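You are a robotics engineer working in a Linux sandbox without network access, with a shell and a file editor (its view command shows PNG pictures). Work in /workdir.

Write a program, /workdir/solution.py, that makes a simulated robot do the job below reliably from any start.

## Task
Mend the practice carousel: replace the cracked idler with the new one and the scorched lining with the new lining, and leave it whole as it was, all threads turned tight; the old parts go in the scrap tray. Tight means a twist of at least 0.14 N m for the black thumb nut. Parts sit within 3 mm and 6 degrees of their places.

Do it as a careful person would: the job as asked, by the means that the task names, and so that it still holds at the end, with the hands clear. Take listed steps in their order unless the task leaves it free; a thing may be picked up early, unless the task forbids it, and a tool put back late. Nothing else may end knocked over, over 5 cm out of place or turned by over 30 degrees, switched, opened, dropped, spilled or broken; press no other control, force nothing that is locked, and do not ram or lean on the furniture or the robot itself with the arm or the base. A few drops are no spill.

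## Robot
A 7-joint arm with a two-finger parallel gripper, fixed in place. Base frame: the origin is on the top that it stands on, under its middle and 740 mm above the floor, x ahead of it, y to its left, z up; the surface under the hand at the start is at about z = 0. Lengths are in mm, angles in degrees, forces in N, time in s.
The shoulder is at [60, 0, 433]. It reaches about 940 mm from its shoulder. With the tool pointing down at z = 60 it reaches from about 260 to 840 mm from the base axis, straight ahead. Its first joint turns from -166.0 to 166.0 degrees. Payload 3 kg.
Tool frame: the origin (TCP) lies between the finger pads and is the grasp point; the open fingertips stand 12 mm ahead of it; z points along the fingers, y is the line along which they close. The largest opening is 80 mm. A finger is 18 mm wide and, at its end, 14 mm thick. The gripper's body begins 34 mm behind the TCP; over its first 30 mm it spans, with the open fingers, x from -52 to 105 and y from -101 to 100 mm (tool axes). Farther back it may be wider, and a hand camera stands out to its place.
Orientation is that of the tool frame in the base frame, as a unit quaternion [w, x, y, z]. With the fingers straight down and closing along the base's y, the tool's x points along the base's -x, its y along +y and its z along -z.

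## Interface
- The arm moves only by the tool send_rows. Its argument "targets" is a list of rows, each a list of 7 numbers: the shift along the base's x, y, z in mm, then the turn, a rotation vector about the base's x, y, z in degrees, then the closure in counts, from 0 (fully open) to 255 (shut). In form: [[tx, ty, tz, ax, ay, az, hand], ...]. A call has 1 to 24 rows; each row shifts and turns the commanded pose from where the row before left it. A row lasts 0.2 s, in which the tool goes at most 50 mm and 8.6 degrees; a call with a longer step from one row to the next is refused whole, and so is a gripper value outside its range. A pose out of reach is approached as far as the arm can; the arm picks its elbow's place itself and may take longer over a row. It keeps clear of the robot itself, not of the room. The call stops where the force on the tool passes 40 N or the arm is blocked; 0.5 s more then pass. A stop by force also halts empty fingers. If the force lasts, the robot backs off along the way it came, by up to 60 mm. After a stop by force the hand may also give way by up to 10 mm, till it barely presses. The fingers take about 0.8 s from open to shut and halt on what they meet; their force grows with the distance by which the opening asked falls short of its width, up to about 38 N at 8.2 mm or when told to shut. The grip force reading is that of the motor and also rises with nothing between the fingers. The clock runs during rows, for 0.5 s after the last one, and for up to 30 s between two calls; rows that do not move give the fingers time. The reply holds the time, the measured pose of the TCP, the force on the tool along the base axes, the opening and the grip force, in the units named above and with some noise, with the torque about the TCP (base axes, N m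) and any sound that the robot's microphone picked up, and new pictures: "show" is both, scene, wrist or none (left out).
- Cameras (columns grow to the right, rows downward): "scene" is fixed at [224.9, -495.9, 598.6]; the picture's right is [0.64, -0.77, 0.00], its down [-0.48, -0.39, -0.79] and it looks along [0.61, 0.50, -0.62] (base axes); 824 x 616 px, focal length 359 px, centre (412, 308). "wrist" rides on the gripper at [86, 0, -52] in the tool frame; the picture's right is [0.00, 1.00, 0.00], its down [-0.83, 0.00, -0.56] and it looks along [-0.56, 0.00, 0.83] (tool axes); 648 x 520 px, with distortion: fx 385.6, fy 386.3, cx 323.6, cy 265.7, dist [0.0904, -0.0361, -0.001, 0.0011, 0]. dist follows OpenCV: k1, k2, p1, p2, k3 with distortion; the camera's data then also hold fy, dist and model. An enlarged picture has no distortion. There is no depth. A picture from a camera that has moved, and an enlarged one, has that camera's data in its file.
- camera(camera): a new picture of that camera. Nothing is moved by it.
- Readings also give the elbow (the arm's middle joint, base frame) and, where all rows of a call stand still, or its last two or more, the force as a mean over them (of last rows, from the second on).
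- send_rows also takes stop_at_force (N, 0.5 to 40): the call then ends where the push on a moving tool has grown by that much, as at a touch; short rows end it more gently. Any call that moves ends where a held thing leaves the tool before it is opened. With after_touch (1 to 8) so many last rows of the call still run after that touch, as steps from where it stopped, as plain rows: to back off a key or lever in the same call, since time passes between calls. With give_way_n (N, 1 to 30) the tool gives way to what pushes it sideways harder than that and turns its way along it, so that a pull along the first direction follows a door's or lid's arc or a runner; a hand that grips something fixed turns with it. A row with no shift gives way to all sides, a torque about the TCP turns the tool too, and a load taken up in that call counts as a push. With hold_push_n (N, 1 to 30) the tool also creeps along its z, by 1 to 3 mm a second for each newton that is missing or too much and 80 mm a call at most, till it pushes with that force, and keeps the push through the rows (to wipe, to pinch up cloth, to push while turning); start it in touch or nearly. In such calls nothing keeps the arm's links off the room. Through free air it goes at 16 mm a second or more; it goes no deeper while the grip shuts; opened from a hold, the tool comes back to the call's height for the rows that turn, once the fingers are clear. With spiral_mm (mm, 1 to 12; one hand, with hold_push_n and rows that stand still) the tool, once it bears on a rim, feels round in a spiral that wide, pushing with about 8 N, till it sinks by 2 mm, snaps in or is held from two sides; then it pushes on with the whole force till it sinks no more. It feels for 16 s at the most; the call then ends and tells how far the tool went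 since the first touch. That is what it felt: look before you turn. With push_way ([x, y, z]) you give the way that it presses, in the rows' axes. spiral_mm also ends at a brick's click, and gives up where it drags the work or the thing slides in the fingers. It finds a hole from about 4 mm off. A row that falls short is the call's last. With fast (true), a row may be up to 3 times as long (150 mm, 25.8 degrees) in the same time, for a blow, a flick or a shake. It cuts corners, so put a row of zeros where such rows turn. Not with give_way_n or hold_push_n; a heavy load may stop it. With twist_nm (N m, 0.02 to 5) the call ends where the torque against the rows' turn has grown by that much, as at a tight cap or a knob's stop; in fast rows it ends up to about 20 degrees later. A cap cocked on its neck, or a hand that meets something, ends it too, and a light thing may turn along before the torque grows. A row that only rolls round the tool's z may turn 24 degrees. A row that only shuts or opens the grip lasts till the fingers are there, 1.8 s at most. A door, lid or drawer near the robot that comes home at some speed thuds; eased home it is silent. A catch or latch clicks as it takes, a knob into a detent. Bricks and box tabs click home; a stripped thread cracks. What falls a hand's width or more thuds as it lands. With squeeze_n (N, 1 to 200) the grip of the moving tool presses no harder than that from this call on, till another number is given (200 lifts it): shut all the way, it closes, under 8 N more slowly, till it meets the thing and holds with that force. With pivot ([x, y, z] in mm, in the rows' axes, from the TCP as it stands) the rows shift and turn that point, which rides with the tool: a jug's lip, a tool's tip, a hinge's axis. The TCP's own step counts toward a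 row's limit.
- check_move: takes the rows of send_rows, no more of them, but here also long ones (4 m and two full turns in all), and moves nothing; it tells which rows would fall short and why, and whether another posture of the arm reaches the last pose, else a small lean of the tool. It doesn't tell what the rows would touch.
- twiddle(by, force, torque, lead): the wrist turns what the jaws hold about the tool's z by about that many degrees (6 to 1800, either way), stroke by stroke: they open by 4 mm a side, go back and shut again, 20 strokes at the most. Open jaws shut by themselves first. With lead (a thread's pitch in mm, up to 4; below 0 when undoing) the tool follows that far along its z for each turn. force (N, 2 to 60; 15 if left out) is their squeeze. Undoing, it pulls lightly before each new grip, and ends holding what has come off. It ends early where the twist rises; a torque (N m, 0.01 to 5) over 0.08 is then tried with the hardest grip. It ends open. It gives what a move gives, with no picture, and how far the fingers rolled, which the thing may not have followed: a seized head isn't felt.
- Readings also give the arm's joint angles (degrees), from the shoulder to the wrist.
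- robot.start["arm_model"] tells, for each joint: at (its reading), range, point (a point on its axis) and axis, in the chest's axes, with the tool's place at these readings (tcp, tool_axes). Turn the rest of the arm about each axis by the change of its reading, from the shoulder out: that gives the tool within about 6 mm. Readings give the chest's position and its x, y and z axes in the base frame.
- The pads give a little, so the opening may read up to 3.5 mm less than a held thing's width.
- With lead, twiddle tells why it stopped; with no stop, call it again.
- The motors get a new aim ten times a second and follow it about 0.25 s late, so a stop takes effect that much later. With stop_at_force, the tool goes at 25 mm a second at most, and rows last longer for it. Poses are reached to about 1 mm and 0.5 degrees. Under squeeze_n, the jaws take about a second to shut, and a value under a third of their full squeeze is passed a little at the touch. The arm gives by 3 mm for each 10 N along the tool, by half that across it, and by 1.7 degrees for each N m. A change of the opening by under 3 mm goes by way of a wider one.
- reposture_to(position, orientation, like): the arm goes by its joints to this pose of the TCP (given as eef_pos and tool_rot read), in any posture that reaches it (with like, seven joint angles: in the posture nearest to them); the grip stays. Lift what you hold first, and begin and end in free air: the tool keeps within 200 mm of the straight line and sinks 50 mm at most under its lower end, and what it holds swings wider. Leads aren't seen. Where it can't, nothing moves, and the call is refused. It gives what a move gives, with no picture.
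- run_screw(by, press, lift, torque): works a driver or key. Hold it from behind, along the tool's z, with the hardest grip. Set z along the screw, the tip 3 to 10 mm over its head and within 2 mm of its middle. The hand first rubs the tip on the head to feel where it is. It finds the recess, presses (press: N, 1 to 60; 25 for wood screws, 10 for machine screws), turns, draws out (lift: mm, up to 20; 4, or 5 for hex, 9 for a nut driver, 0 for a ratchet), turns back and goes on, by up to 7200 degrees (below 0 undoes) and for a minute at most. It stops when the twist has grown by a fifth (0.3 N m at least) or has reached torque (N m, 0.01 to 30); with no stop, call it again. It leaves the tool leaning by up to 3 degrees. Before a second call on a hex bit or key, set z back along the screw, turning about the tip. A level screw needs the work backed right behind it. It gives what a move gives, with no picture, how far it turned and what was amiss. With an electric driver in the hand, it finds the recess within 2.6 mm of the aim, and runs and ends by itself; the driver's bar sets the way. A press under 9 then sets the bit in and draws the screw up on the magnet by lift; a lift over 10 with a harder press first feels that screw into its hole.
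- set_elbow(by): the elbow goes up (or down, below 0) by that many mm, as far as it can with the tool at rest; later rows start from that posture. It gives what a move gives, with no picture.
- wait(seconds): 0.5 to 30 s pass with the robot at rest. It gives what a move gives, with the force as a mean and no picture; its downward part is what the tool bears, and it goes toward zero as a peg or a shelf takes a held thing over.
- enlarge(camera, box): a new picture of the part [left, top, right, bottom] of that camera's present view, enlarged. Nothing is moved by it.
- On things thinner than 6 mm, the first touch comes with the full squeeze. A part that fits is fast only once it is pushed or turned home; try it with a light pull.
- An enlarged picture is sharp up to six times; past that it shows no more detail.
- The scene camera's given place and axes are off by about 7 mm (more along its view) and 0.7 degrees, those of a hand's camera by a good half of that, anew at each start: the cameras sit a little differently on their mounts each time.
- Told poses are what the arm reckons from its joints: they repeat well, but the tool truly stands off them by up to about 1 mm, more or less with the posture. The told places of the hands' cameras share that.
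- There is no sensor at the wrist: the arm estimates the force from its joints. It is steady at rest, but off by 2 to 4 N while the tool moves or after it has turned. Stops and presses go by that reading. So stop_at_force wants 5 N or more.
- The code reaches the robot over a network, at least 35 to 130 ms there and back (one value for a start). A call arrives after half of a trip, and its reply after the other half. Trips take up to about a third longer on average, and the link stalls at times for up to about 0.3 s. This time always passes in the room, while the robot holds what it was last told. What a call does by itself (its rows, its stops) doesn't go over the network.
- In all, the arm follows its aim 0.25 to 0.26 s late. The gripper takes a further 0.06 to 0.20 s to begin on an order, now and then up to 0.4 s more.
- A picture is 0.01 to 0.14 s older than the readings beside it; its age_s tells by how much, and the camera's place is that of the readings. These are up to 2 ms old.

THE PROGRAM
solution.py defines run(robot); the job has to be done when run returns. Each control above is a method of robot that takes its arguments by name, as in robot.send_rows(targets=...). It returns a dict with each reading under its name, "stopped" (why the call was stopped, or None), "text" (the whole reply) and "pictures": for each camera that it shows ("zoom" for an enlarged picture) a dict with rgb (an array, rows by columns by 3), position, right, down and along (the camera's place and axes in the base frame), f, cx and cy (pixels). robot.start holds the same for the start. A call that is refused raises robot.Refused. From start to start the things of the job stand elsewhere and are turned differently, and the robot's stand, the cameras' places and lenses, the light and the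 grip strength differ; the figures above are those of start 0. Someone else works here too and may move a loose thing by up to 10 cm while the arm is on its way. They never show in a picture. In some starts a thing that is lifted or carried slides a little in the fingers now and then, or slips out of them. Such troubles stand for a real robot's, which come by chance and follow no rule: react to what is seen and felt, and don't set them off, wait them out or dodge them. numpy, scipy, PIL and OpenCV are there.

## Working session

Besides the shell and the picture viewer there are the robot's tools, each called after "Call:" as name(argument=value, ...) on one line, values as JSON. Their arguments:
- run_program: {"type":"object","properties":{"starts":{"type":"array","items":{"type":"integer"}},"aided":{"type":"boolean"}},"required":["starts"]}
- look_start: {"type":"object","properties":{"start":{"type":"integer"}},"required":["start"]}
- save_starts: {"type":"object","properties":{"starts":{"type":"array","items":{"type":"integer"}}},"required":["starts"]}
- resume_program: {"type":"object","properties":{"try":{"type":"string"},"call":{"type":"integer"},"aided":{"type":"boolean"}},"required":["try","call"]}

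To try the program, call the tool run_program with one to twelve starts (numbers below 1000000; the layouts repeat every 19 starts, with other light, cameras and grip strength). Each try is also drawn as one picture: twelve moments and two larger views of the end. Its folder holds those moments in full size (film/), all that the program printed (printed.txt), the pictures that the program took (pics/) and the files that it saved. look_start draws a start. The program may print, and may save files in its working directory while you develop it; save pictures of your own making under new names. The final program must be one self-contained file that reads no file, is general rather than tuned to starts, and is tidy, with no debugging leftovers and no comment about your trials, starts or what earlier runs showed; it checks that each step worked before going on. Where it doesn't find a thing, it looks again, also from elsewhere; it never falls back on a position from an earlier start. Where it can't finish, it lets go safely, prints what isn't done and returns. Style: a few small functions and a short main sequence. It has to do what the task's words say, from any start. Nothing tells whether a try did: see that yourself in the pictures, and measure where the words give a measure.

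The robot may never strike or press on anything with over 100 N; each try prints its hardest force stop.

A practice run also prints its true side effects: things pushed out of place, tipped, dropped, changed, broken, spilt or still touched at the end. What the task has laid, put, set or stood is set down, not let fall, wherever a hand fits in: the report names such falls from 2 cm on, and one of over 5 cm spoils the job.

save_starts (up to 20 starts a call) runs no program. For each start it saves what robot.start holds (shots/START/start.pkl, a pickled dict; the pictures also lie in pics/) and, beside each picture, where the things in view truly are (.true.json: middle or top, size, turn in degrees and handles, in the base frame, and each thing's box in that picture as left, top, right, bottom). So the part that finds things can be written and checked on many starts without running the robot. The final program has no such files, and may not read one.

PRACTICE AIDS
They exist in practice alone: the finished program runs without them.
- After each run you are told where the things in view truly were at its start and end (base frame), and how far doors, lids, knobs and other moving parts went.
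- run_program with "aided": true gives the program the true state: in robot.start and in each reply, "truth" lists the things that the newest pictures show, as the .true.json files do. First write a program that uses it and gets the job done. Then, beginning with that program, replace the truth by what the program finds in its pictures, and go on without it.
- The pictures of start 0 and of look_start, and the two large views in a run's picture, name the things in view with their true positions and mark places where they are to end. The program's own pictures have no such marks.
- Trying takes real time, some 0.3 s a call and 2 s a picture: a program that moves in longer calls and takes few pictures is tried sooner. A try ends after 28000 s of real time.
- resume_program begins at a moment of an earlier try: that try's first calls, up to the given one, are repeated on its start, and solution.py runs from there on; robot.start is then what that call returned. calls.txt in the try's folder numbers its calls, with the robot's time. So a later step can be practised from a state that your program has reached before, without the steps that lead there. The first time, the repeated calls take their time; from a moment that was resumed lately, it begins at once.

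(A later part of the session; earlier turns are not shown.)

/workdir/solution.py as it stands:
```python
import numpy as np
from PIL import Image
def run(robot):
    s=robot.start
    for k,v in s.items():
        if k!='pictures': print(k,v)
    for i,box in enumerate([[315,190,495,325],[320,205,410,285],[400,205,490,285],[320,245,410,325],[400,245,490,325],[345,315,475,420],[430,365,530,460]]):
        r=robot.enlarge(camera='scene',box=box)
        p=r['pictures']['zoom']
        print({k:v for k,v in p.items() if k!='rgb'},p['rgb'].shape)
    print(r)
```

View /workdir/runs/002_start0/pics/001_zoom.png

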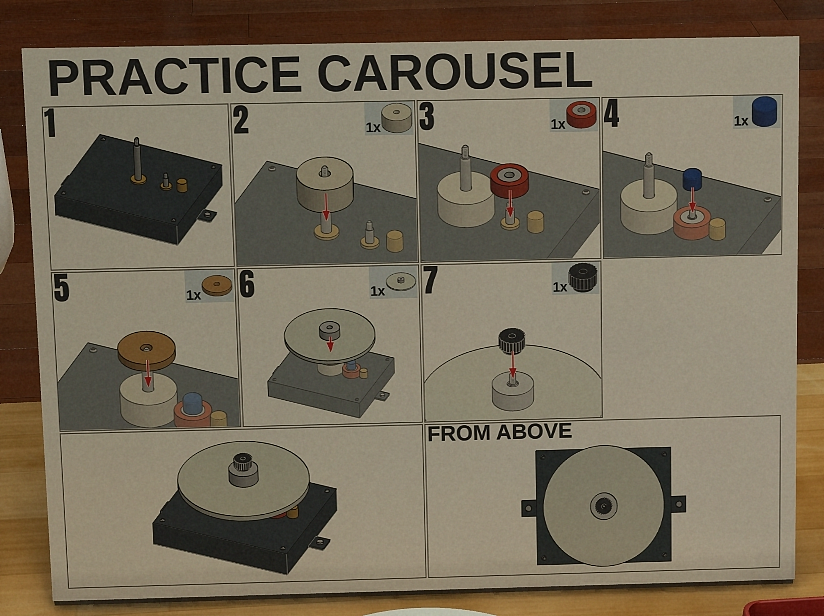

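View /workdir/runs/002_start0/pics/003_zoom.png

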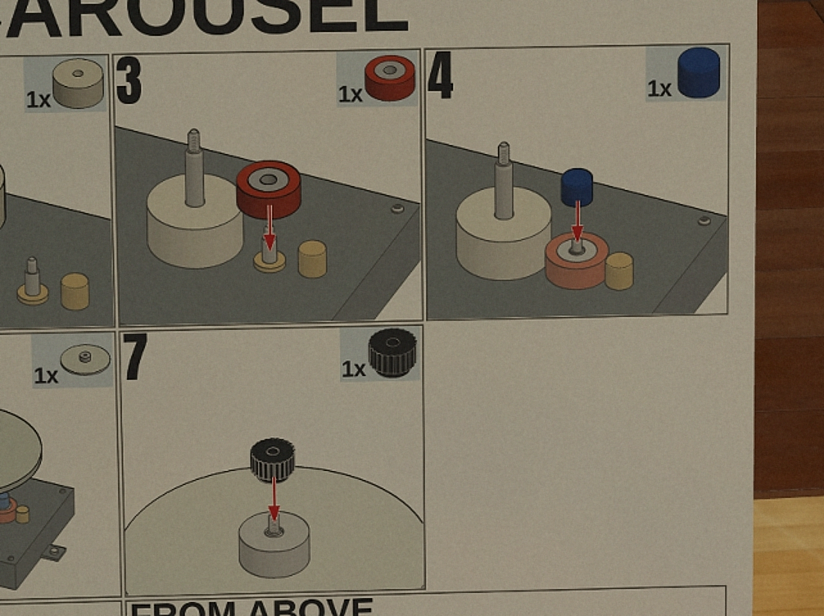

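View /workdir/runs/002_start0/pics/006_zoom.png

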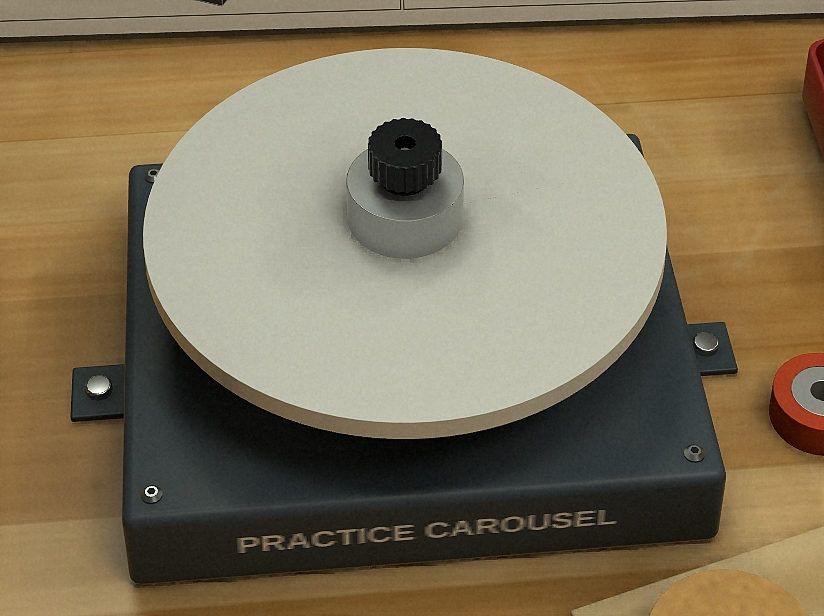

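View /workdir/runs/002_start0/pics/007_zoom.png

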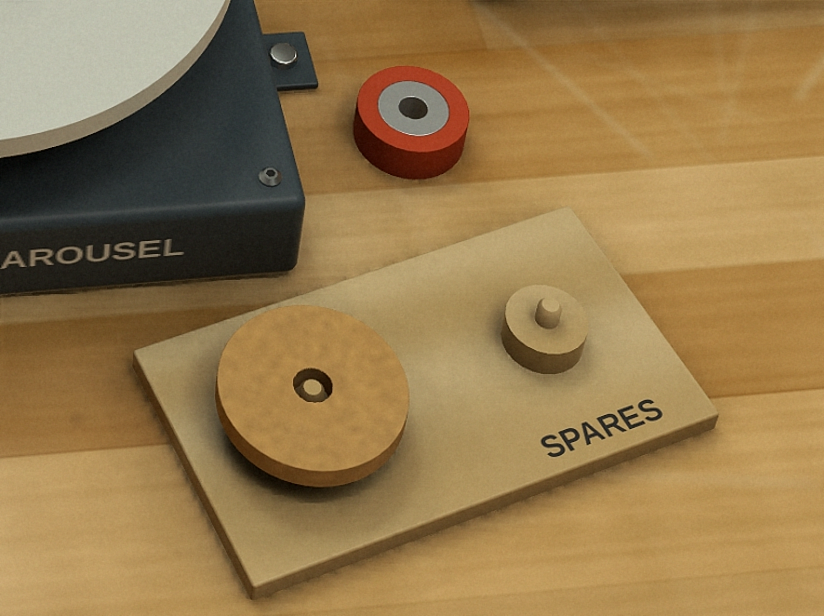

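```bash
cd /workdir; mkdir -p v; cat > mont.py <<'E'
import sys
from PIL import Image, ImageDraw
def mont(files,out,cols=3,w=660,labels=None):
    ims=[Image.open(f).convert('RGB') if isinstance(f,str) else Image.fromarray(f) for f in files]
    h=int(w*ims[0].size[1]/ims[0].size[0])
    rows=(len(ims)+cols-1)//cols
    M=Image.new('RGB',(cols*w,rows*h))
    for i,im in enumerate(ims):
        s=min(w/im.size[0],h/im.size[1])
        im=im.resize((int(im.size[0]*s),int(im.size[1]*s)),Image.LANCZOS)
        ImageDraw.Draw(im).text((4,4),labels[i] if labels else (files[i][-40:] if isinstance(files[i],str) else str(i)),fill=(0,255,255))
        M.paste(im,((i%cols)*w,(i//cols)*h))
    M.save(out)
if __name__=='__main__':
    mont(sys.argv[4:],sys.argv[1],int(sys.argv[2]),int(sys.argv[3]))
E
ls shots/1/pics
python3 mont.py v/a.png 3 660 shots/{1,2,3,4,5,6,7,8,9}/pics/000_scene.png
python3 mont.py v/b.png 3 660 shots/{10,11,12,13,14,15,16,17,18}/pics/000_scene.png
python3 mont.py v/c.png 4 480 shots/{1,2,3,4,5,6,7,8,9,10,11,12}/pics/000_wrist.png
python3 - <<'E'
import pickle,json
for i in range(19):
    s=pickle.load(open(f'shots/{i}/start.pkl','rb'))
    p=s['pictures']['scene'];w=s['pictures']['wrist']
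    print(i,s['eef_pos'],s['tool_rot'],s['chest position'],p['position'],p['along'],p['f'],p['rgb'].shape,w['f'],w['rgb'].shape,w['position']-s['eef_pos'])
    T={}
    for c in('scene','wrist'):
        for t in json.load(open(f'shots/{i}/pics/000_{c}.true.json'))['things']:
            T[t['name']]=(t.get('centre',t.get('top')),t['yaw'],t.get('tilt'))
    print('   ',T)
E
```

```text
000_scene.json
000_scene.png
000_scene.true.json
000_wrist.json
000_wrist.png
000_wrist.true.json
0 [406.4, -98.3, 373.7] [-0.001, 0.0, 1.0, 0.0] [-0.1, -0.0, 433.0] [ 224.9 -495.9  598.6] [ 0.6059  0.5016 -0.6175] 359.2 (616, 824, 3) 385.6 (520, 648, 3) [-87.3   0.8  52.3]
    {'new idler': ([702.0, -283.0, 7.0], 14.0, 0), 'new lining': ([587.0, -318.0, 22.0], -30.0, 0), 'carousel disc': ([622.0, -155.0, 86.0], -45.0, 0), 'black thumb nut': ([622.0, -155.0, 108.0], -45.0, 0), 'scrap tray': ([870.0, -290.0, 4.0], -45.0, None)}
1 [449.8, 182.1, 373.6] [0.0, 0.0, 1.0, 0.0] [0.1, -0.0, 433.2] [405.2 645.  599.9] [ 0.6453 -0.6171 -0.4504] 293.6 (616, 824, 3) 385.6 (520, 648, 3) [-85.1   0.   52. ]
    {'new idler': ([537.0, 106.0, 7.0], -77.0, 0), 'new lining': ([684.0, 54.0, 22.0], 7.0, 0), 'carousel disc': ([400.0, 130.0, 86.0], 0.0, 0), 'black thumb nut': ([400.0, 130.0, 108.0], 0.0, 0), 'scrap tray': ([670.0, 210.0, 15.0], 0.0, 0), 'leaflet': ([400.0, 403.0, 133.0], -5.0, 0)}
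2 [333.7, 352.6, 315.7] [0.0, 0.0, 1.0, 0.0] [-0.1, -0.0, 432.9] [ 396.9 -494.2  758.8] [-0.3811  0.7094 -0.5929] 322.0 (616, 824, 3) 385.6 (520, 648, 3) [-86.4   1.1  52.1]
    {'new idler': ([872.0, 162.0, 7.0], -148.0, 0), 'new lining': ([703.0, 95.0, 22.0], 20.0, 0), 'carousel disc': ([500.0, 180.0, 86.0], 0.0, 0), 'black thumb nut': ([500.0, 180.0, 108.0], 0.0, 0), 'scrap tray': ([770.0, 260.0, 4.0], 0.0, None), 'leaflet': ([440.0, 410.0, 133.0], -2.0, 0)}
3 [220.6, 331.8, 360.3] [0.0, 0.0, 1.0, 0.0] [0.0, 0.1, 433.2] [400.7 497.4 755.9] [ 0.0838 -0.3166 -0.9448] 377.0 (616, 824, 3) 385.6 (520, 648, 3) [-87.6  -0.6  52. ]
    {'new idler': ([619.0, 153.0, 12.0], 72.0, 19), 'new lining': ([524.0, 74.0, 22.0], 16.0, 0), 'carousel disc': ([350.0, 230.0, 86.0], 0.0, 0), 'black thumb nut': ([350.0, 230.0, 108.0], 0.0, 0), 'scrap tray': ([620.0, 310.0, 4.0], 0.0, None), 'leaflet': ([380.0, 504.0, 133.0], 4.0, 0)}
4 [477.7, -117.4, 323.4] [0.0, 0.001, 1.0, -0.001] [-0.1, -0.0, 433.2] [397.9 645.9 756.9] [-0.249  -0.5004 -0.8292] 367.1 (616, 824, 3) 385.6 (520, 648, 3) [-85.4  -0.8  52. ]
    {'new idler': ([732.0, 162.0, 12.0], -121.0, 18), 'new lining': ([611.0, 201.0, 22.0], -3.0, 0), 'carousel disc': ([450.0, 330.0, 86.0], 0.0, 0), 'black thumb nut': ([450.0, 330.0, 108.0], 0.0, 0), 'scrap tray': ([720.0, 410.0, 4.0], 0.0, None)}
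5 [337.2, 296.3, 392.5] [0.002, -0.003, 1.0, -0.002] [0.1, -0.0, 433.0] [401.  644.  598.1] [ 0.1229 -0.7295 -0.6729] 361.0 (616, 824, 3) 385.6 (520, 648, 3) [-87.2  -0.9  51.8]
    {'new idler': ([805.0, 141.0, 7.0], -107.0, 0), 'new lining': ([683.0, 194.0, 22.0], -18.0, 0), 'carousel disc': ([500.0, 280.0, 86.0], 0.0, 0), 'black thumb nut': ([500.0, 280.0, 108.0], 0.0, 0), 'scrap tray': ([770.0, 360.0, 4.0], 0.0, None)}
6 [452.4, -116.5, 387.6] [-0.001, 0.0, 1.0, 0.0] [0.2, -0.0, 433.0] [401.3 494.8 757.6] [ 0.1637 -0.6409 -0.75  ] 409.2 (616, 824, 3) 385.6 (520, 648, 3) [-85.2  -0.9  52.2]
    {'new idler': ([766.0, 203.0, 14.0], -3.0, 24), 'new lining': ([660.0, 180.0, 22.0], -12.0, 0), 'carousel disc': ([400.0, 230.0, 86.0], 0.0, 0), 'black thumb nut': ([400.0, 230.0, 108.0], 0.0, 0), 'scrap tray': ([670.0, 310.0, 4.0], 0.0, None)}
7 [477.5, -86.6, 303.6] [0.0, 0.002, 1.0, 0.0] [-0.0, -0.0, 433.2] [403.4 641.5 755.8] [ 0.2802 -0.7059 -0.6505] 351.9 (616, 824, 3) 385.6 (520, 648, 3) [-87.7   0.9  52.1]
    {'new idler': ([777.0, 183.0, 7.0], 38.0, 0), 'new lining': ([593.0, 179.0, 22.0], -8.0, 0), 'carousel disc': ([400.0, 280.0, 86.0], 0.0, 0), 'black thumb nut': ([400.0, 280.0, 108.0], 0.0, 0), 'scrap tray': ([629.0, 337.0, 4.0], -179.0, None), 'spares board': ([631.0, 174.0, 13.0], -8.0, 0)}
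8 [443.4, -82.6, 309.6] [0.0, 0.0, 1.0, 0.0] [-0.0, -0.2, 433.0] [402.4 644.2 598.4] [ 0.3049 -0.7095 -0.6354] 410.7 (616, 824, 3) 385.6 (520, 648, 3) [-85.4   0.3  52.3]
    {'new idler': ([811.0, 204.0, 14.0], -178.0, 25), 'new lining': ([704.0, 155.0, 22.0], 25.0, 0), 'carousel disc': ([450.0, 280.0, 86.0], 0.0, 0), 'black thumb nut': ([450.0, 280.0, 108.0], 0.0, 0), 'scrap tray': ([720.0, 360.0, 4.0], 0.0, None)}
9 [446.1, -7.9, 329.6] [0.0, 0.0, 1.0, 0.0] [-0.1, -0.1, 433.2] [220.4 645.  757.2] [ 0.0493 -0.6072 -0.793 ] 315.9 (616, 824, 3) 385.6 (520, 648, 3) [-85.7  -0.1  51.9]
    {'new idler': ([800.0, 126.0, 14.0], -154.0, 24), 'new lining': ([714.0, 146.0, 22.0], 17.0, 0), 'carousel disc': ([550.0, 280.0, 86.0], 0.0, 0), 'black thumb nut': ([550.0, 280.0, 108.0], 0.0, 0), 'scrap tray': ([820.0, 360.0, 4.0], 0.0, None)}
10 [266.7, 396.0, 388.7] [-0.001, 0.001, 1.0, 0.0] [-0.3, 0.1, 433.1] [399.7 643.9 598.2] [-0.0326 -0.7452 -0.6661] 349.0 (616, 824, 3) 385.6 (520, 648, 3) [-85.5  -0.2  52.1]
    {'new idler': ([697.0, 73.0, 7.0], 172.0, 0), 'new lining': ([682.0, 182.0, 22.0], 2.0, 0), 'carousel disc': ([400.0, 230.0, 86.0], 0.0, 0), 'black thumb nut': ([400.0, 230.0, 108.0], 0.0, 0), 'scrap tray': ([670.0, 310.0, 4.0], 0.0, None), 'leaflet': ([392.0, 521.0, 133.0], 3.0, 0)}
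11 [466.7, -132.0, 303.3] [0.0, 0.0, 1.0, 0.0] [-0.0, 0.2, 433.0] [402.4 644.9 757.7] [ 0.2936 -0.6179 -0.7294] 410.9 (616, 824, 3) 385.6 (520, 648, 3) [-86.4  -1.   51.7]
    {'new idler': ([493.0, 155.0, 7.0], 178.0, 0), 'new lining': ([585.0, 175.0, 22.0], 5.0, 0), 'carousel disc': ([400.0, 280.0, 86.0], 0.0, 0), 'black thumb nut': ([400.0, 280.0, 108.0], 0.0, 0), 'scrap tray': ([670.0, 360.0, 4.0], 0.0, None)}
12 [503.3, -179.3, 401.0] [0.0, 0.003, 1.0, -0.001] [-0.1, 0.1, 433.0] [223.6 643.8 599.7] [ 0.4385 -0.7549 -0.4877] 355.3 (616, 824, 3) 385.6 (520, 648, 3) [-87.    1.3  52.2]
    {'new idler': ([752.0, 50.0, 7.0], -115.0, 0), 'new lining': ([556.0, 62.0, 22.0], -8.0, 0), 'carousel disc': ([400.0, 180.0, 86.0], 0.0, 0), 'black thumb nut': ([400.0, 180.0, 108.0], 0.0, 0), 'scrap tray': ([670.0, 260.0, 4.0], 0.0, None)}
13 [544.6, 56.6, 307.8] [0.0, 0.0, 1.0, 0.0] [0.0, 0.0, 433.0] [404.9 645.9 598.5] [ 0.6008 -0.4963 -0.6267] 367.6 (616, 824, 3) 385.6 (520, 648, 3) [-87.5  -0.5  51.8]
    {'new idler': ([673.0, 100.0, 13.0], 117.0, 19), 'new lining': ([603.0, 31.0, 22.0], 15.0, 0), 'carousel disc': ([450.0, 180.0, 86.0], 0.0, 0), 'black thumb nut': ([450.0, 180.0, 108.0], 0.0, 0), 'scrap tray': ([720.0, 260.0, 15.0], 0.0, 0), 'spares board': ([640.0, 41.0, 13.0], 15.0, 0)}
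14 [457.1, -161.6, 341.3] [-0.001, 0.001, 1.0, 0.001] [-0.1, 0.1, 433.0] [397.7 496.5 756.6] [-0.2753 -0.4219 -0.8638] 316.4 (616, 824, 3) 385.6 (520, 648, 3) [-85.2  -0.3  52. ]
    {'new idler': ([567.0, 47.0, 7.0], -53.0, 0), 'new lining': ([728.0, 92.0, 22.0], 28.0, 0), 'carousel disc': ([500.0, 180.0, 86.0], 0.0, 0), 'black thumb nut': ([500.0, 180.0, 108.0], 0.0, 0), 'scrap tray': ([770.0, 260.0, 4.0], 0.0, None)}
15 [139.2, 540.7, 350.1] [0.0, 0.0, 1.0, 0.0] [-0.0, 0.1, 433.0] [399.9 501.7 755.7] [-0.0021  0.2009 -0.9796] 364.7 (616, 824, 3) 385.6 (520, 648, 3) [-87.4   0.5  52. ]
    {'new idler': ([593.0, 276.0, 7.0], 139.0, 0), 'new lining': ([735.0, 240.0, 22.0], 21.0, 0), 'carousel disc': ([450.0, 330.0, 86.0], 0.0, 0), 'black thumb nut': ([450.0, 330.0, 108.0], 0.0, 0), 'scrap tray': ([720.0, 410.0, 4.0], 0.0, None), 'leaflet': ([373.0, 603.0, 133.0], 4.0, 0)}
16 [458.4, 68.0, 301.0] [0.0, 0.0, 1.0, 0.0] [-0.1, 0.1, 433.0] [399.  644.1 598.1] [-0.1274 -0.7246 -0.6773] 374.7 (616, 824, 3) 385.6 (520, 648, 3) [-87.8  -0.6  52.3]
    {'new idler': ([677.0, 222.0, 12.0], 101.0, 19), 'new lining': ([641.0, 148.0, 22.0], 28.0, 0), 'carousel disc': ([450.0, 280.0, 86.0], 0.0, 0), 'black thumb nut': ([450.0, 280.0, 108.0], 0.0, 0), 'scrap tray': ([720.0, 360.0, 4.0], 0.0, None), 'spares board': ([675.0, 165.0, 13.0], 28.0, 0)}
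17 [393.5, 283.6, 362.2] [0.0, 0.0, 1.0, 0.0] [-0.1, 0.1, 433.1] [400.6 643.2 599.2] [ 0.0751 -0.8373 -0.5416] 348.3 (616, 824, 3) 385.6 (520, 648, 3) [-85.9  -1.1  52.4]
    {'new idler': ([656.0, 156.0, 7.0], -67.0, 0), 'new lining': ([783.0, 158.0, 22.0], 11.0, 0), 'carousel disc': ([550.0, 280.0, 86.0], 0.0, 0), 'black thumb nut': ([550.0, 280.0, 108.0], 0.0, 0), 'scrap tray': ([778.0, 335.0, 4.0], -4.0, None), 'leaflet': ([448.0, 522.0, 133.0], 1.0, 0)}
18 [293.1, 302.6, 315.5] [0.0, -0.001, 1.0, -0.001] [0.2, 0.0, 433.0] [400.8 644.8 757.4] [ 0.0939 -0.6394 -0.7631] 356.7 (616, 824, 3) 385.6 (520, 648, 3) [-86.3  -1.3  52. ]
    {'new idler': ([779.0, 139.0, 7.0], 50.0, 0), 'new lining': ([622.0, 222.0, 22.0], -3.0, 0), 'carousel disc': ([450.0, 280.0, 86.0], 0.0, 0), 'black thumb nut': ([450.0, 280.0, 108.0], 0.0, 0), 'scrap tray': ([720.0, 360.0, 4.0], 0.0, None), 'leaflet': ([345.0, 515.0, 133.0], 0.0, 0)}
```

View /workdir/v/a.png

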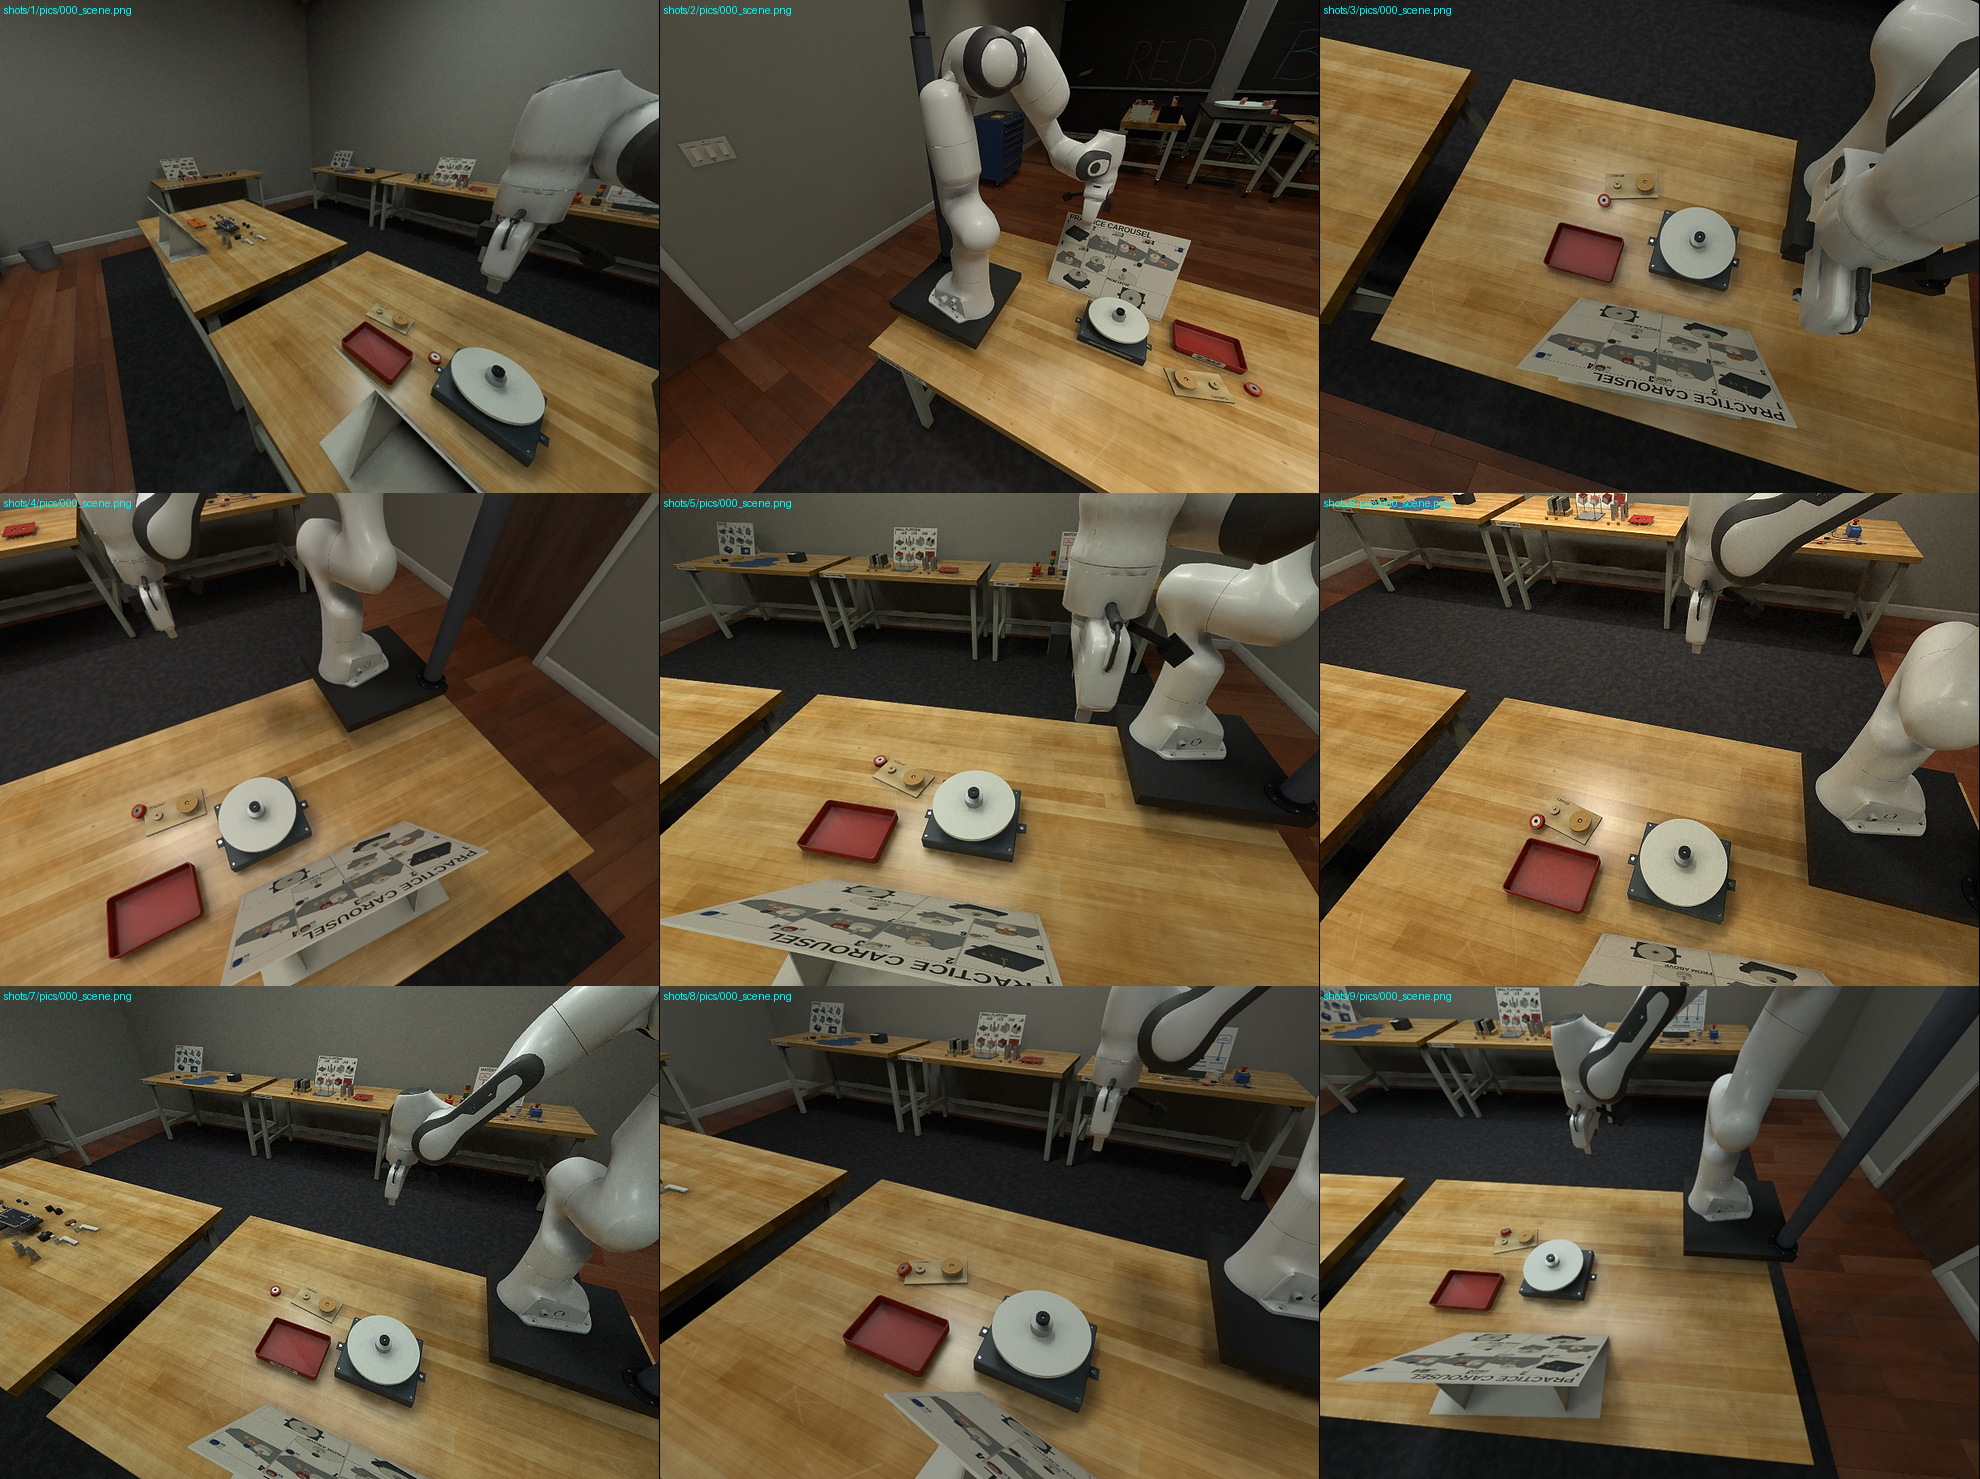

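View /workdir/v/b.png

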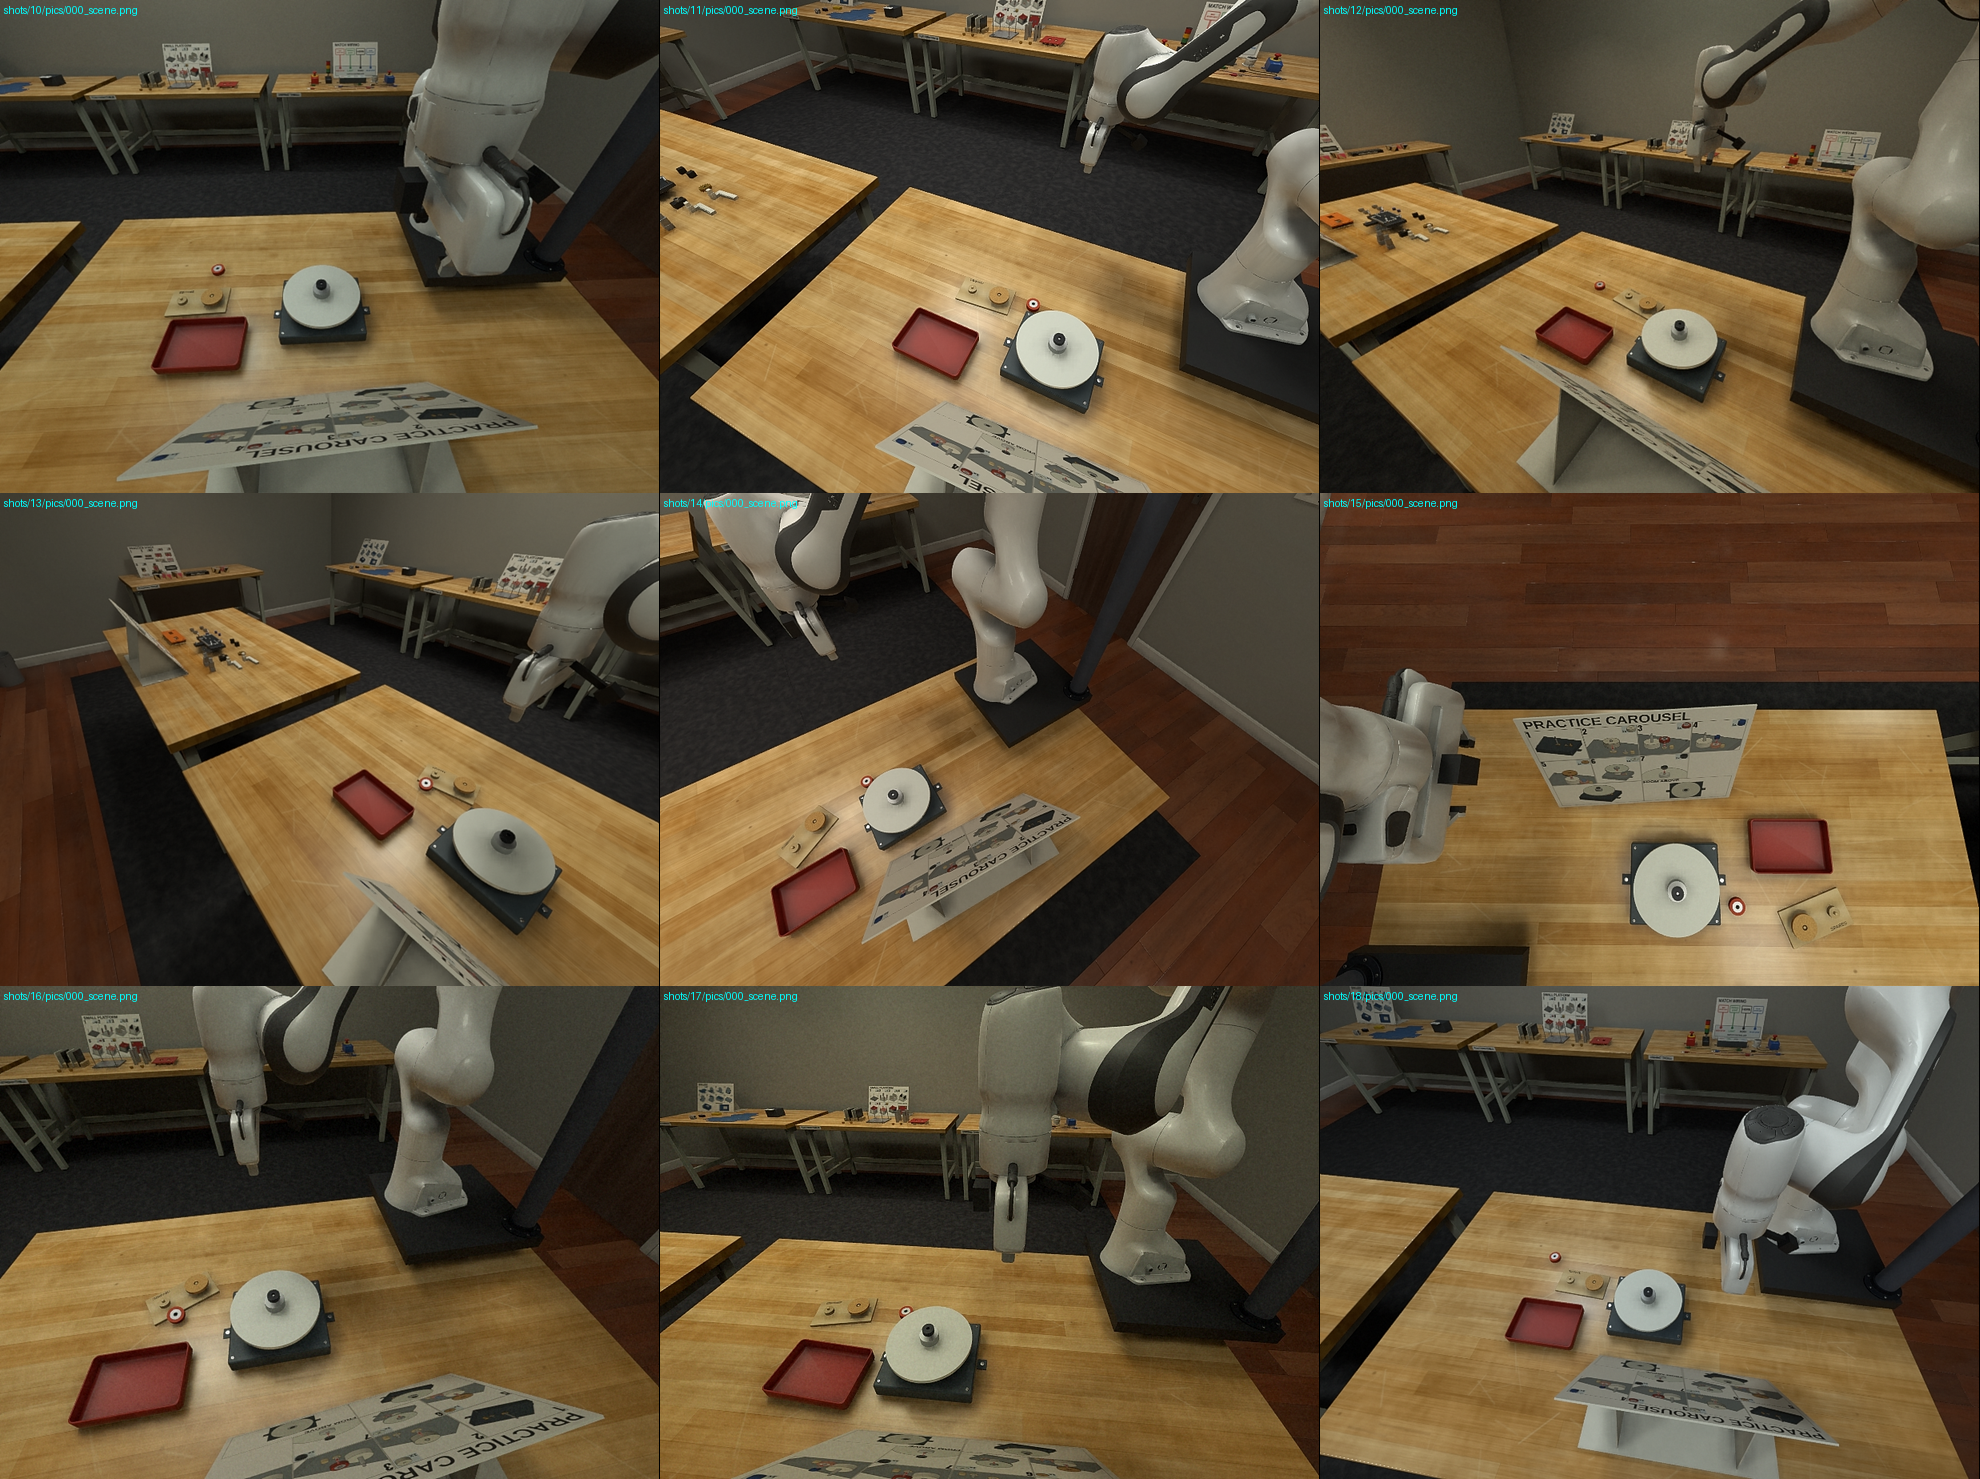

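View /workdir/v/c.png

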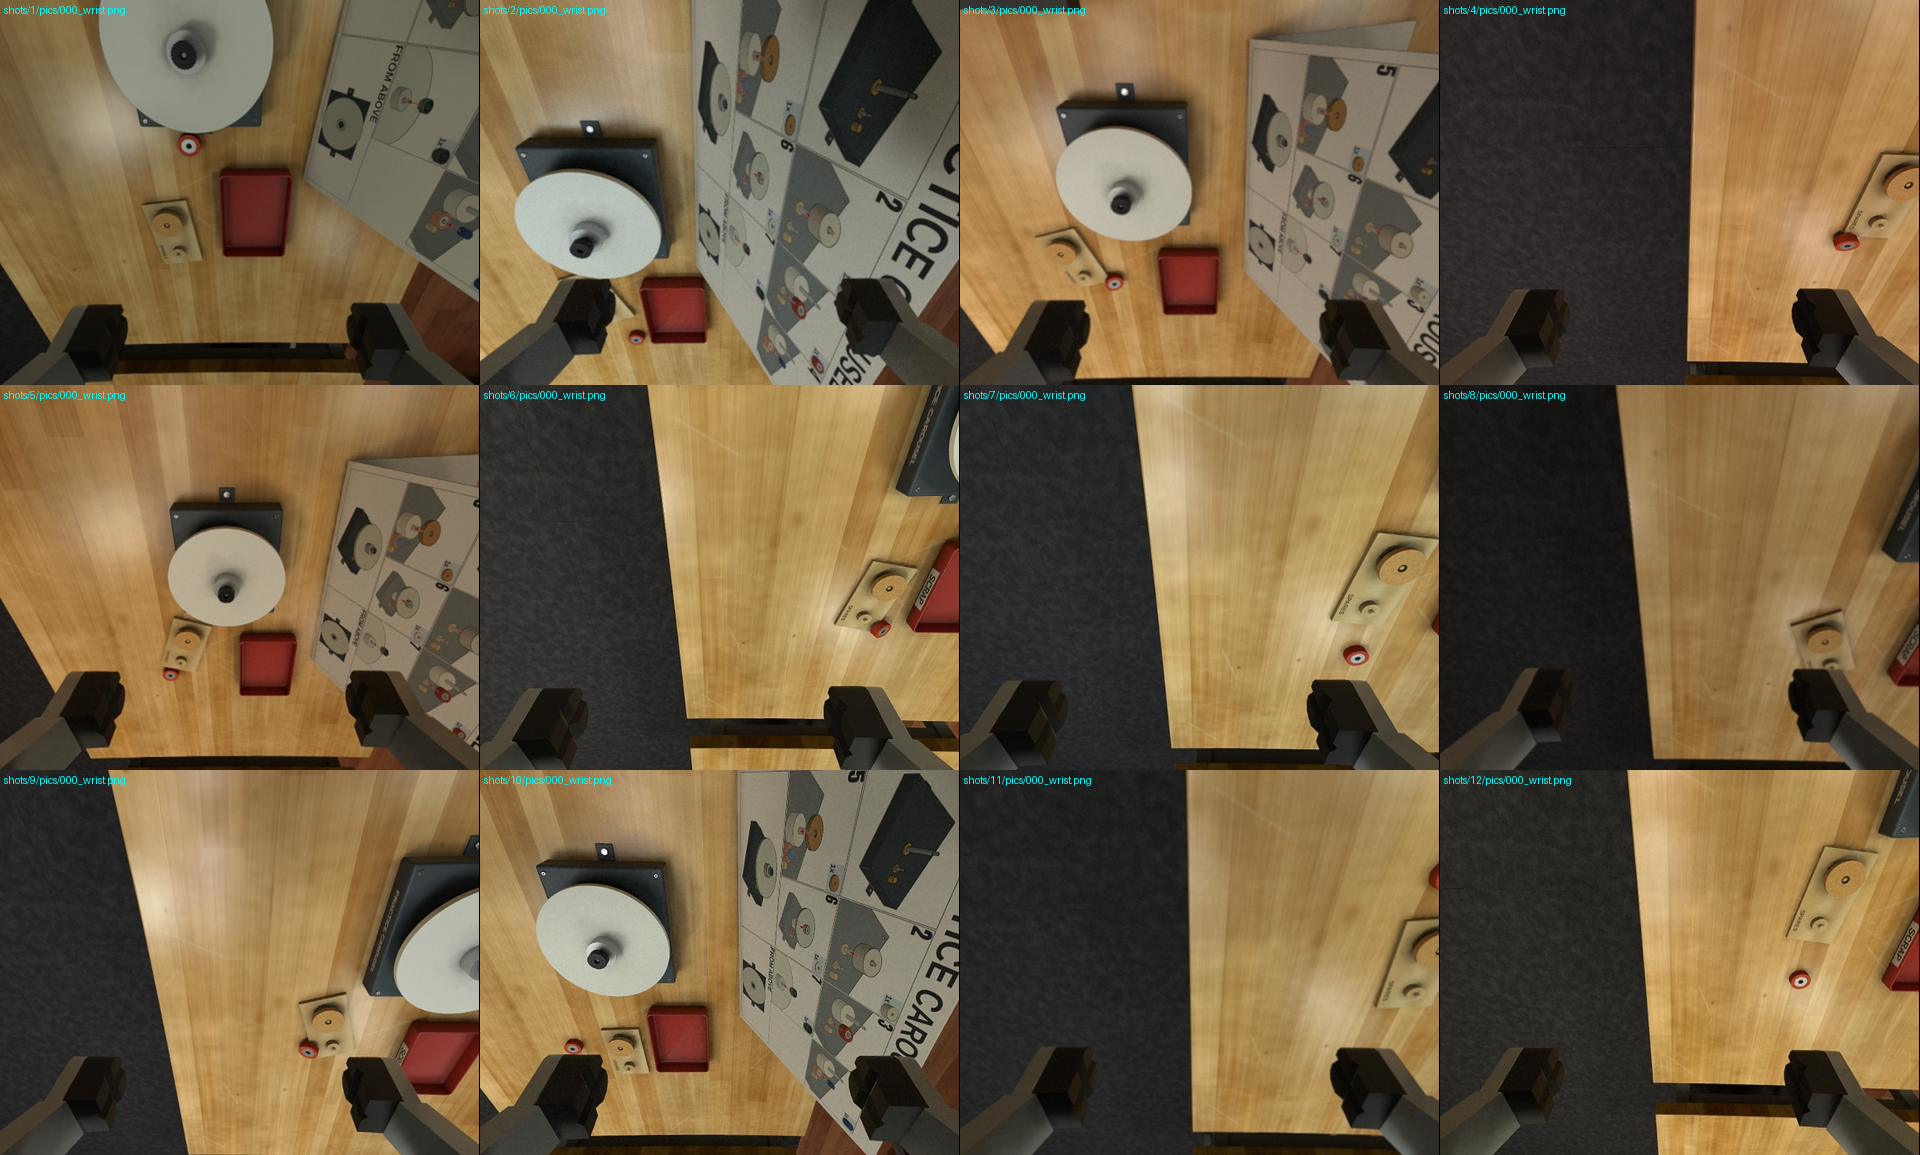

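```bash
cd /workdir; mkdir -p dev; cat > dev/lib0.py <<'E'
import numpy as np, pickle
from scipy.spatial.transform import Rotation as Rot
def down(yaw):
    return Rot.from_euler('z',yaw,degrees=True)*Rot.from_quat([0,1,0,0])
class Arm:
    def __init__(s,robot):
        s.r=robot; s.hand=0 ; s.note(robot.start,'start')
        if s.width<75: s.hand=255 if s.last['finger_force']>3 else int(255*(1-s.width/80))
    def note(s,r,tag=''):
        s.last=r; s.p=np.array(r['eef_pos'],float); q=r['tool_rot']; s.R=Rot.from_quat([q[1],q[2],q[3],q[0]]); s.width=r['width']; s.f=np.array(r['force'])
        extra=[l for l in r['text'].split('\n') if l.split(':')[0] not in('t','eef_pos','tool_rot','force','torque','width','finger_force','joint angles','elbow','chest position','chest axes')]
        print(tag,'t',r['t'],s.p,'yaw',np.round((s.R*down(0).inv()).as_rotvec(degrees=True),1),'F',s.f,'T',r['torque'],'w',s.width,r['finger_force'],'j7',r['joint angles'][6],r['stopped'],extra)
        return r
    def rows(s,rows,tag='rows',**k):
        return s.note(s.r.send_rows(targets=[[float(x) for x in r] for r in rows],**k),tag)
    def go(s,p,R=None,step=40,**k):
        R=s.R if R is None else R
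        d=np.array(p,float)-s.p; w=(R*s.R.inv()).as_rotvec(degrees=True)
        n=int(max(1,np.ceil(np.linalg.norm(d)/step),np.ceil(np.linalg.norm(w)/8)))
        rows=[[*(d/n),*(w/n),s.hand]]*n
        for i in range(0,n,24):
            r=s.rows(rows[i:i+24],'go',**k)
            if r['stopped']: break
        return r
    def open(s,w):
        s.hand=int(round(255*(1-w/80))); return s.rows([[0]*6+[s.hand]],'open')
    def grip(s,n=200):
        s.hand=255; return s.rows([[0]*6+[255]]*2,'grip',squeeze_n=n)
    def truth(s,name=None):
        r=s.r.send_rows(targets=[[0]*6+[s.hand]],show='both')
        s.cam=r['pictures']['wrist']
        for t in r['truth']: print('   ',t)
        return {t['name']:t for t in r['truth']}
    def zoom(s,P,rad):
        c=s.cam; d=np.array(P)-c['position']; z=d@c['along']
        u=c['cx']+c['f']*(d@c['right'])/z; v=c['cy']+c['f']*(d@c['down'])/z; h=c['f']*rad/z
        return s.r.enlarge(camera='wrist',box=[int(max(0,u-h*1.25)),int(max(0,v-h)),int(min(648,u+h*1.25)),int(min(520,v+h))])['pictures']['zoom']
E
cat dev/lib0.py - > solution.py <<'E'
def run(robot):
    a=Arm(robot)
    T={t['name']:t for t in robot.start['truth']}
    c=np.array(T['black thumb nut']['centre'])
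    a.go([c[0],c[1],a.p[2]],down(0))
    a.go(c+[0,0,100],down(0))
    a.truth(); a.zoom(c,30)
    a.open(45)
    a.go(c+[0,0,6],down(0),step=20,stop_at_force=10)
    a.go(c+[0,0,6],down(0))
    a.grip(15)
    a.truth()
    for i in range(3):
        r=a.note(robot.twiddle(by=-1800,force=20,lead=-1.0),'tw')
        a.truth()
        if a.width<26: break
    a.hand=255
    a.go(a.p+[0,0,30],step=10,stop_at_force=10)
    a.truth()
E
```

```text
(no output)
```

Call:
run_program(starts=[6], aided=true)

```text
start 6: the program ran to its end; ended at 195 s after 17 calls; force stops 0; side effects: spinner nut is still touched; picture: runs/003_start6/film.png
truly, at the start (base frame, mm): new idler middle [766.0, 203.0, 14.0], turned -3.0 degrees; new lining middle [660.0, 180.0, 22.0], turned -12.0 degrees; carousel disc middle [400.0, 230.0, 86.0], turned 0.0 degrees; black thumb nut middle [400.0, 230.0, 108.0], turned 0.0 degrees; scrap tray top [670.0, 310.0, 4.0], turned 0.0 degrees
truly, at the end (base frame, mm): new idler middle [766.0, 203.0, 14.0], turned -3.0 degrees; new lining middle [660.0, 180.0, 22.0], turned -12.0 degrees; carousel disc middle [400.0, 230.0, 86.0], turned 0.0 degrees; black thumb nut middle [400.0, 230.0, 149.0], turned 75.0 degrees; scrap tray top [670.0, 310.0, 4.0], turned 0.0 degrees; leaflet middle [309.0, 463.0, 133.0], turned 6.0 degrees; scrap tray middle [670.0, 310.0, 15.0], turned 0.0 degrees; spares board middle [697.0, 172.0, 13.0], turned -12.0 degrees
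7 j7 -188.0 it has come off its thread and is still held ['fingers rolled: -360.0', 'strokes: 3', 'stopped: it has come off its thread and is still held']
    {'name': 'new idler', 'centre': [766.0, 203.0, 14.0], 'size': [36.0, 36.0, 14.0], 'yaw': -3.0, 'tilt': 24, 'foot_top_z': [-1.0, 28.0]}
    {'name': 'new lining', 'centre': [660.0, 180.0, 22.0], 'size': [54.0, 54.0, 8.0], 'yaw': -12.0, 'tilt': 0, 'foot_top_z': [18.0, 26.0]}
    {'name': 'carousel disc', 'centre': [400.0, 230.0, 86.0], 'size': [180.0, 180.0, 26.0], 'yaw': 0.0, 'tilt': 0, 'foot_top_z': [73.0, 99.0]}
    {'name': 'black thumb nut', 'centre': [400.0, 230.0, 120.0], 'size': [24.0, 24.0, 16.0], 'yaw': 75.0, 'tilt': 1, 'foot_top_z': [111.0, 128.0]}
    {'name': 'scrap tray', 'top': [670.0, 310.0, 4.0], 'size': [174.0, 114.0], 'yaw': 0.0}
    {'name': 'leaflet', 'centre': [309.0, 463.0, 133.0], 'size': [420.0, 193.0, 265.0], 'yaw': 6.0, 'tilt': 0, 'foot_top_z': [0.0, 265.0]}
    {'name': 'scrap tray', 'centre': [670.0, 310.0, 15.0], 'size': [180.0, 120.0, 30.0], 'yaw': 0.0, 'tilt': 0, 'foot_top_z': [0.0, 30.0]}
    {'name': 'spares board', 'centre': [697.0, 172.0, 13.0], 'size': [150.0, 80.0, 25.0], 'yaw': -12.0, 'tilt': 0, 'foot_top_z': [0.0, 25.0]}
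go t 194.6 [398.6 229.2 154.7] yaw [ -0.1  -0.8 -89.6] F [-0.9  0.8 -0.6] T [-0.28, -0.24, -0.22] w 22.8 18.3 j7 -194.0 None ["joints allow a turn about the tool's z of: [360.0, -20.0]"]
    {'name': 'new idler', 'centre': [766.0, 203.0, 14.0], 'size': [36.0, 36.0, 14.0], 'yaw': -3.0, 'tilt': 24, 'foot_top_z': [-1.0, 28.0]}
    {'name': 'new lining', 'centre': [660.0, 180.0, 22.0], 'size': [54.0, 54.0, 8.0], 'yaw': -12.0, 'tilt': 0, 'foot_top_z': [18.0, 26.0]}
    {'name': 'carousel disc', 'centre': [400.0, 230.0, 86.0], 'size': [180.0, 180.0, 26.0], 'yaw': 0.0, 'tilt': 0, 'foot_top_z': [73.0, 99.0]}
    {'name': 'black thumb nut', 'centre': [400.0, 230.0, 149.0], 'size': [24.0, 24.0, 16.0], 'yaw': 75.0, 'tilt': 1, 'foot_top_z': [141.0, 158.0]}
    {'name': 'scrap tray', 'top': [670.0, 310.0, 4.0], 'size': [174.0, 114.0], 'yaw': 0.0}
    {'name': 'leaflet', 'centre': [309.0, 463.0, 133.0], 'size': [420.0, 193.0, 265.0], 'yaw': 6.0, 'tilt': 0, 'foot_top_z': [0.0, 265.0]}
    {'name': 'scrap tray', 'centre': [670.0, 310.0, 15.0], 'size': [180.0, 120.0, 30.0], 'yaw': 0.0, 'tilt': 0, 'foot_top_z': [0.0, 30.0]}
    {'name': 'spares board', 'centre': [697.0, 172.0, 13.0], 'size': [150.0, 80.0, 25.0], 'yaw': -12.0, 'tilt': 0, 'foot_top_z': [0.0, 25.0]}
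```

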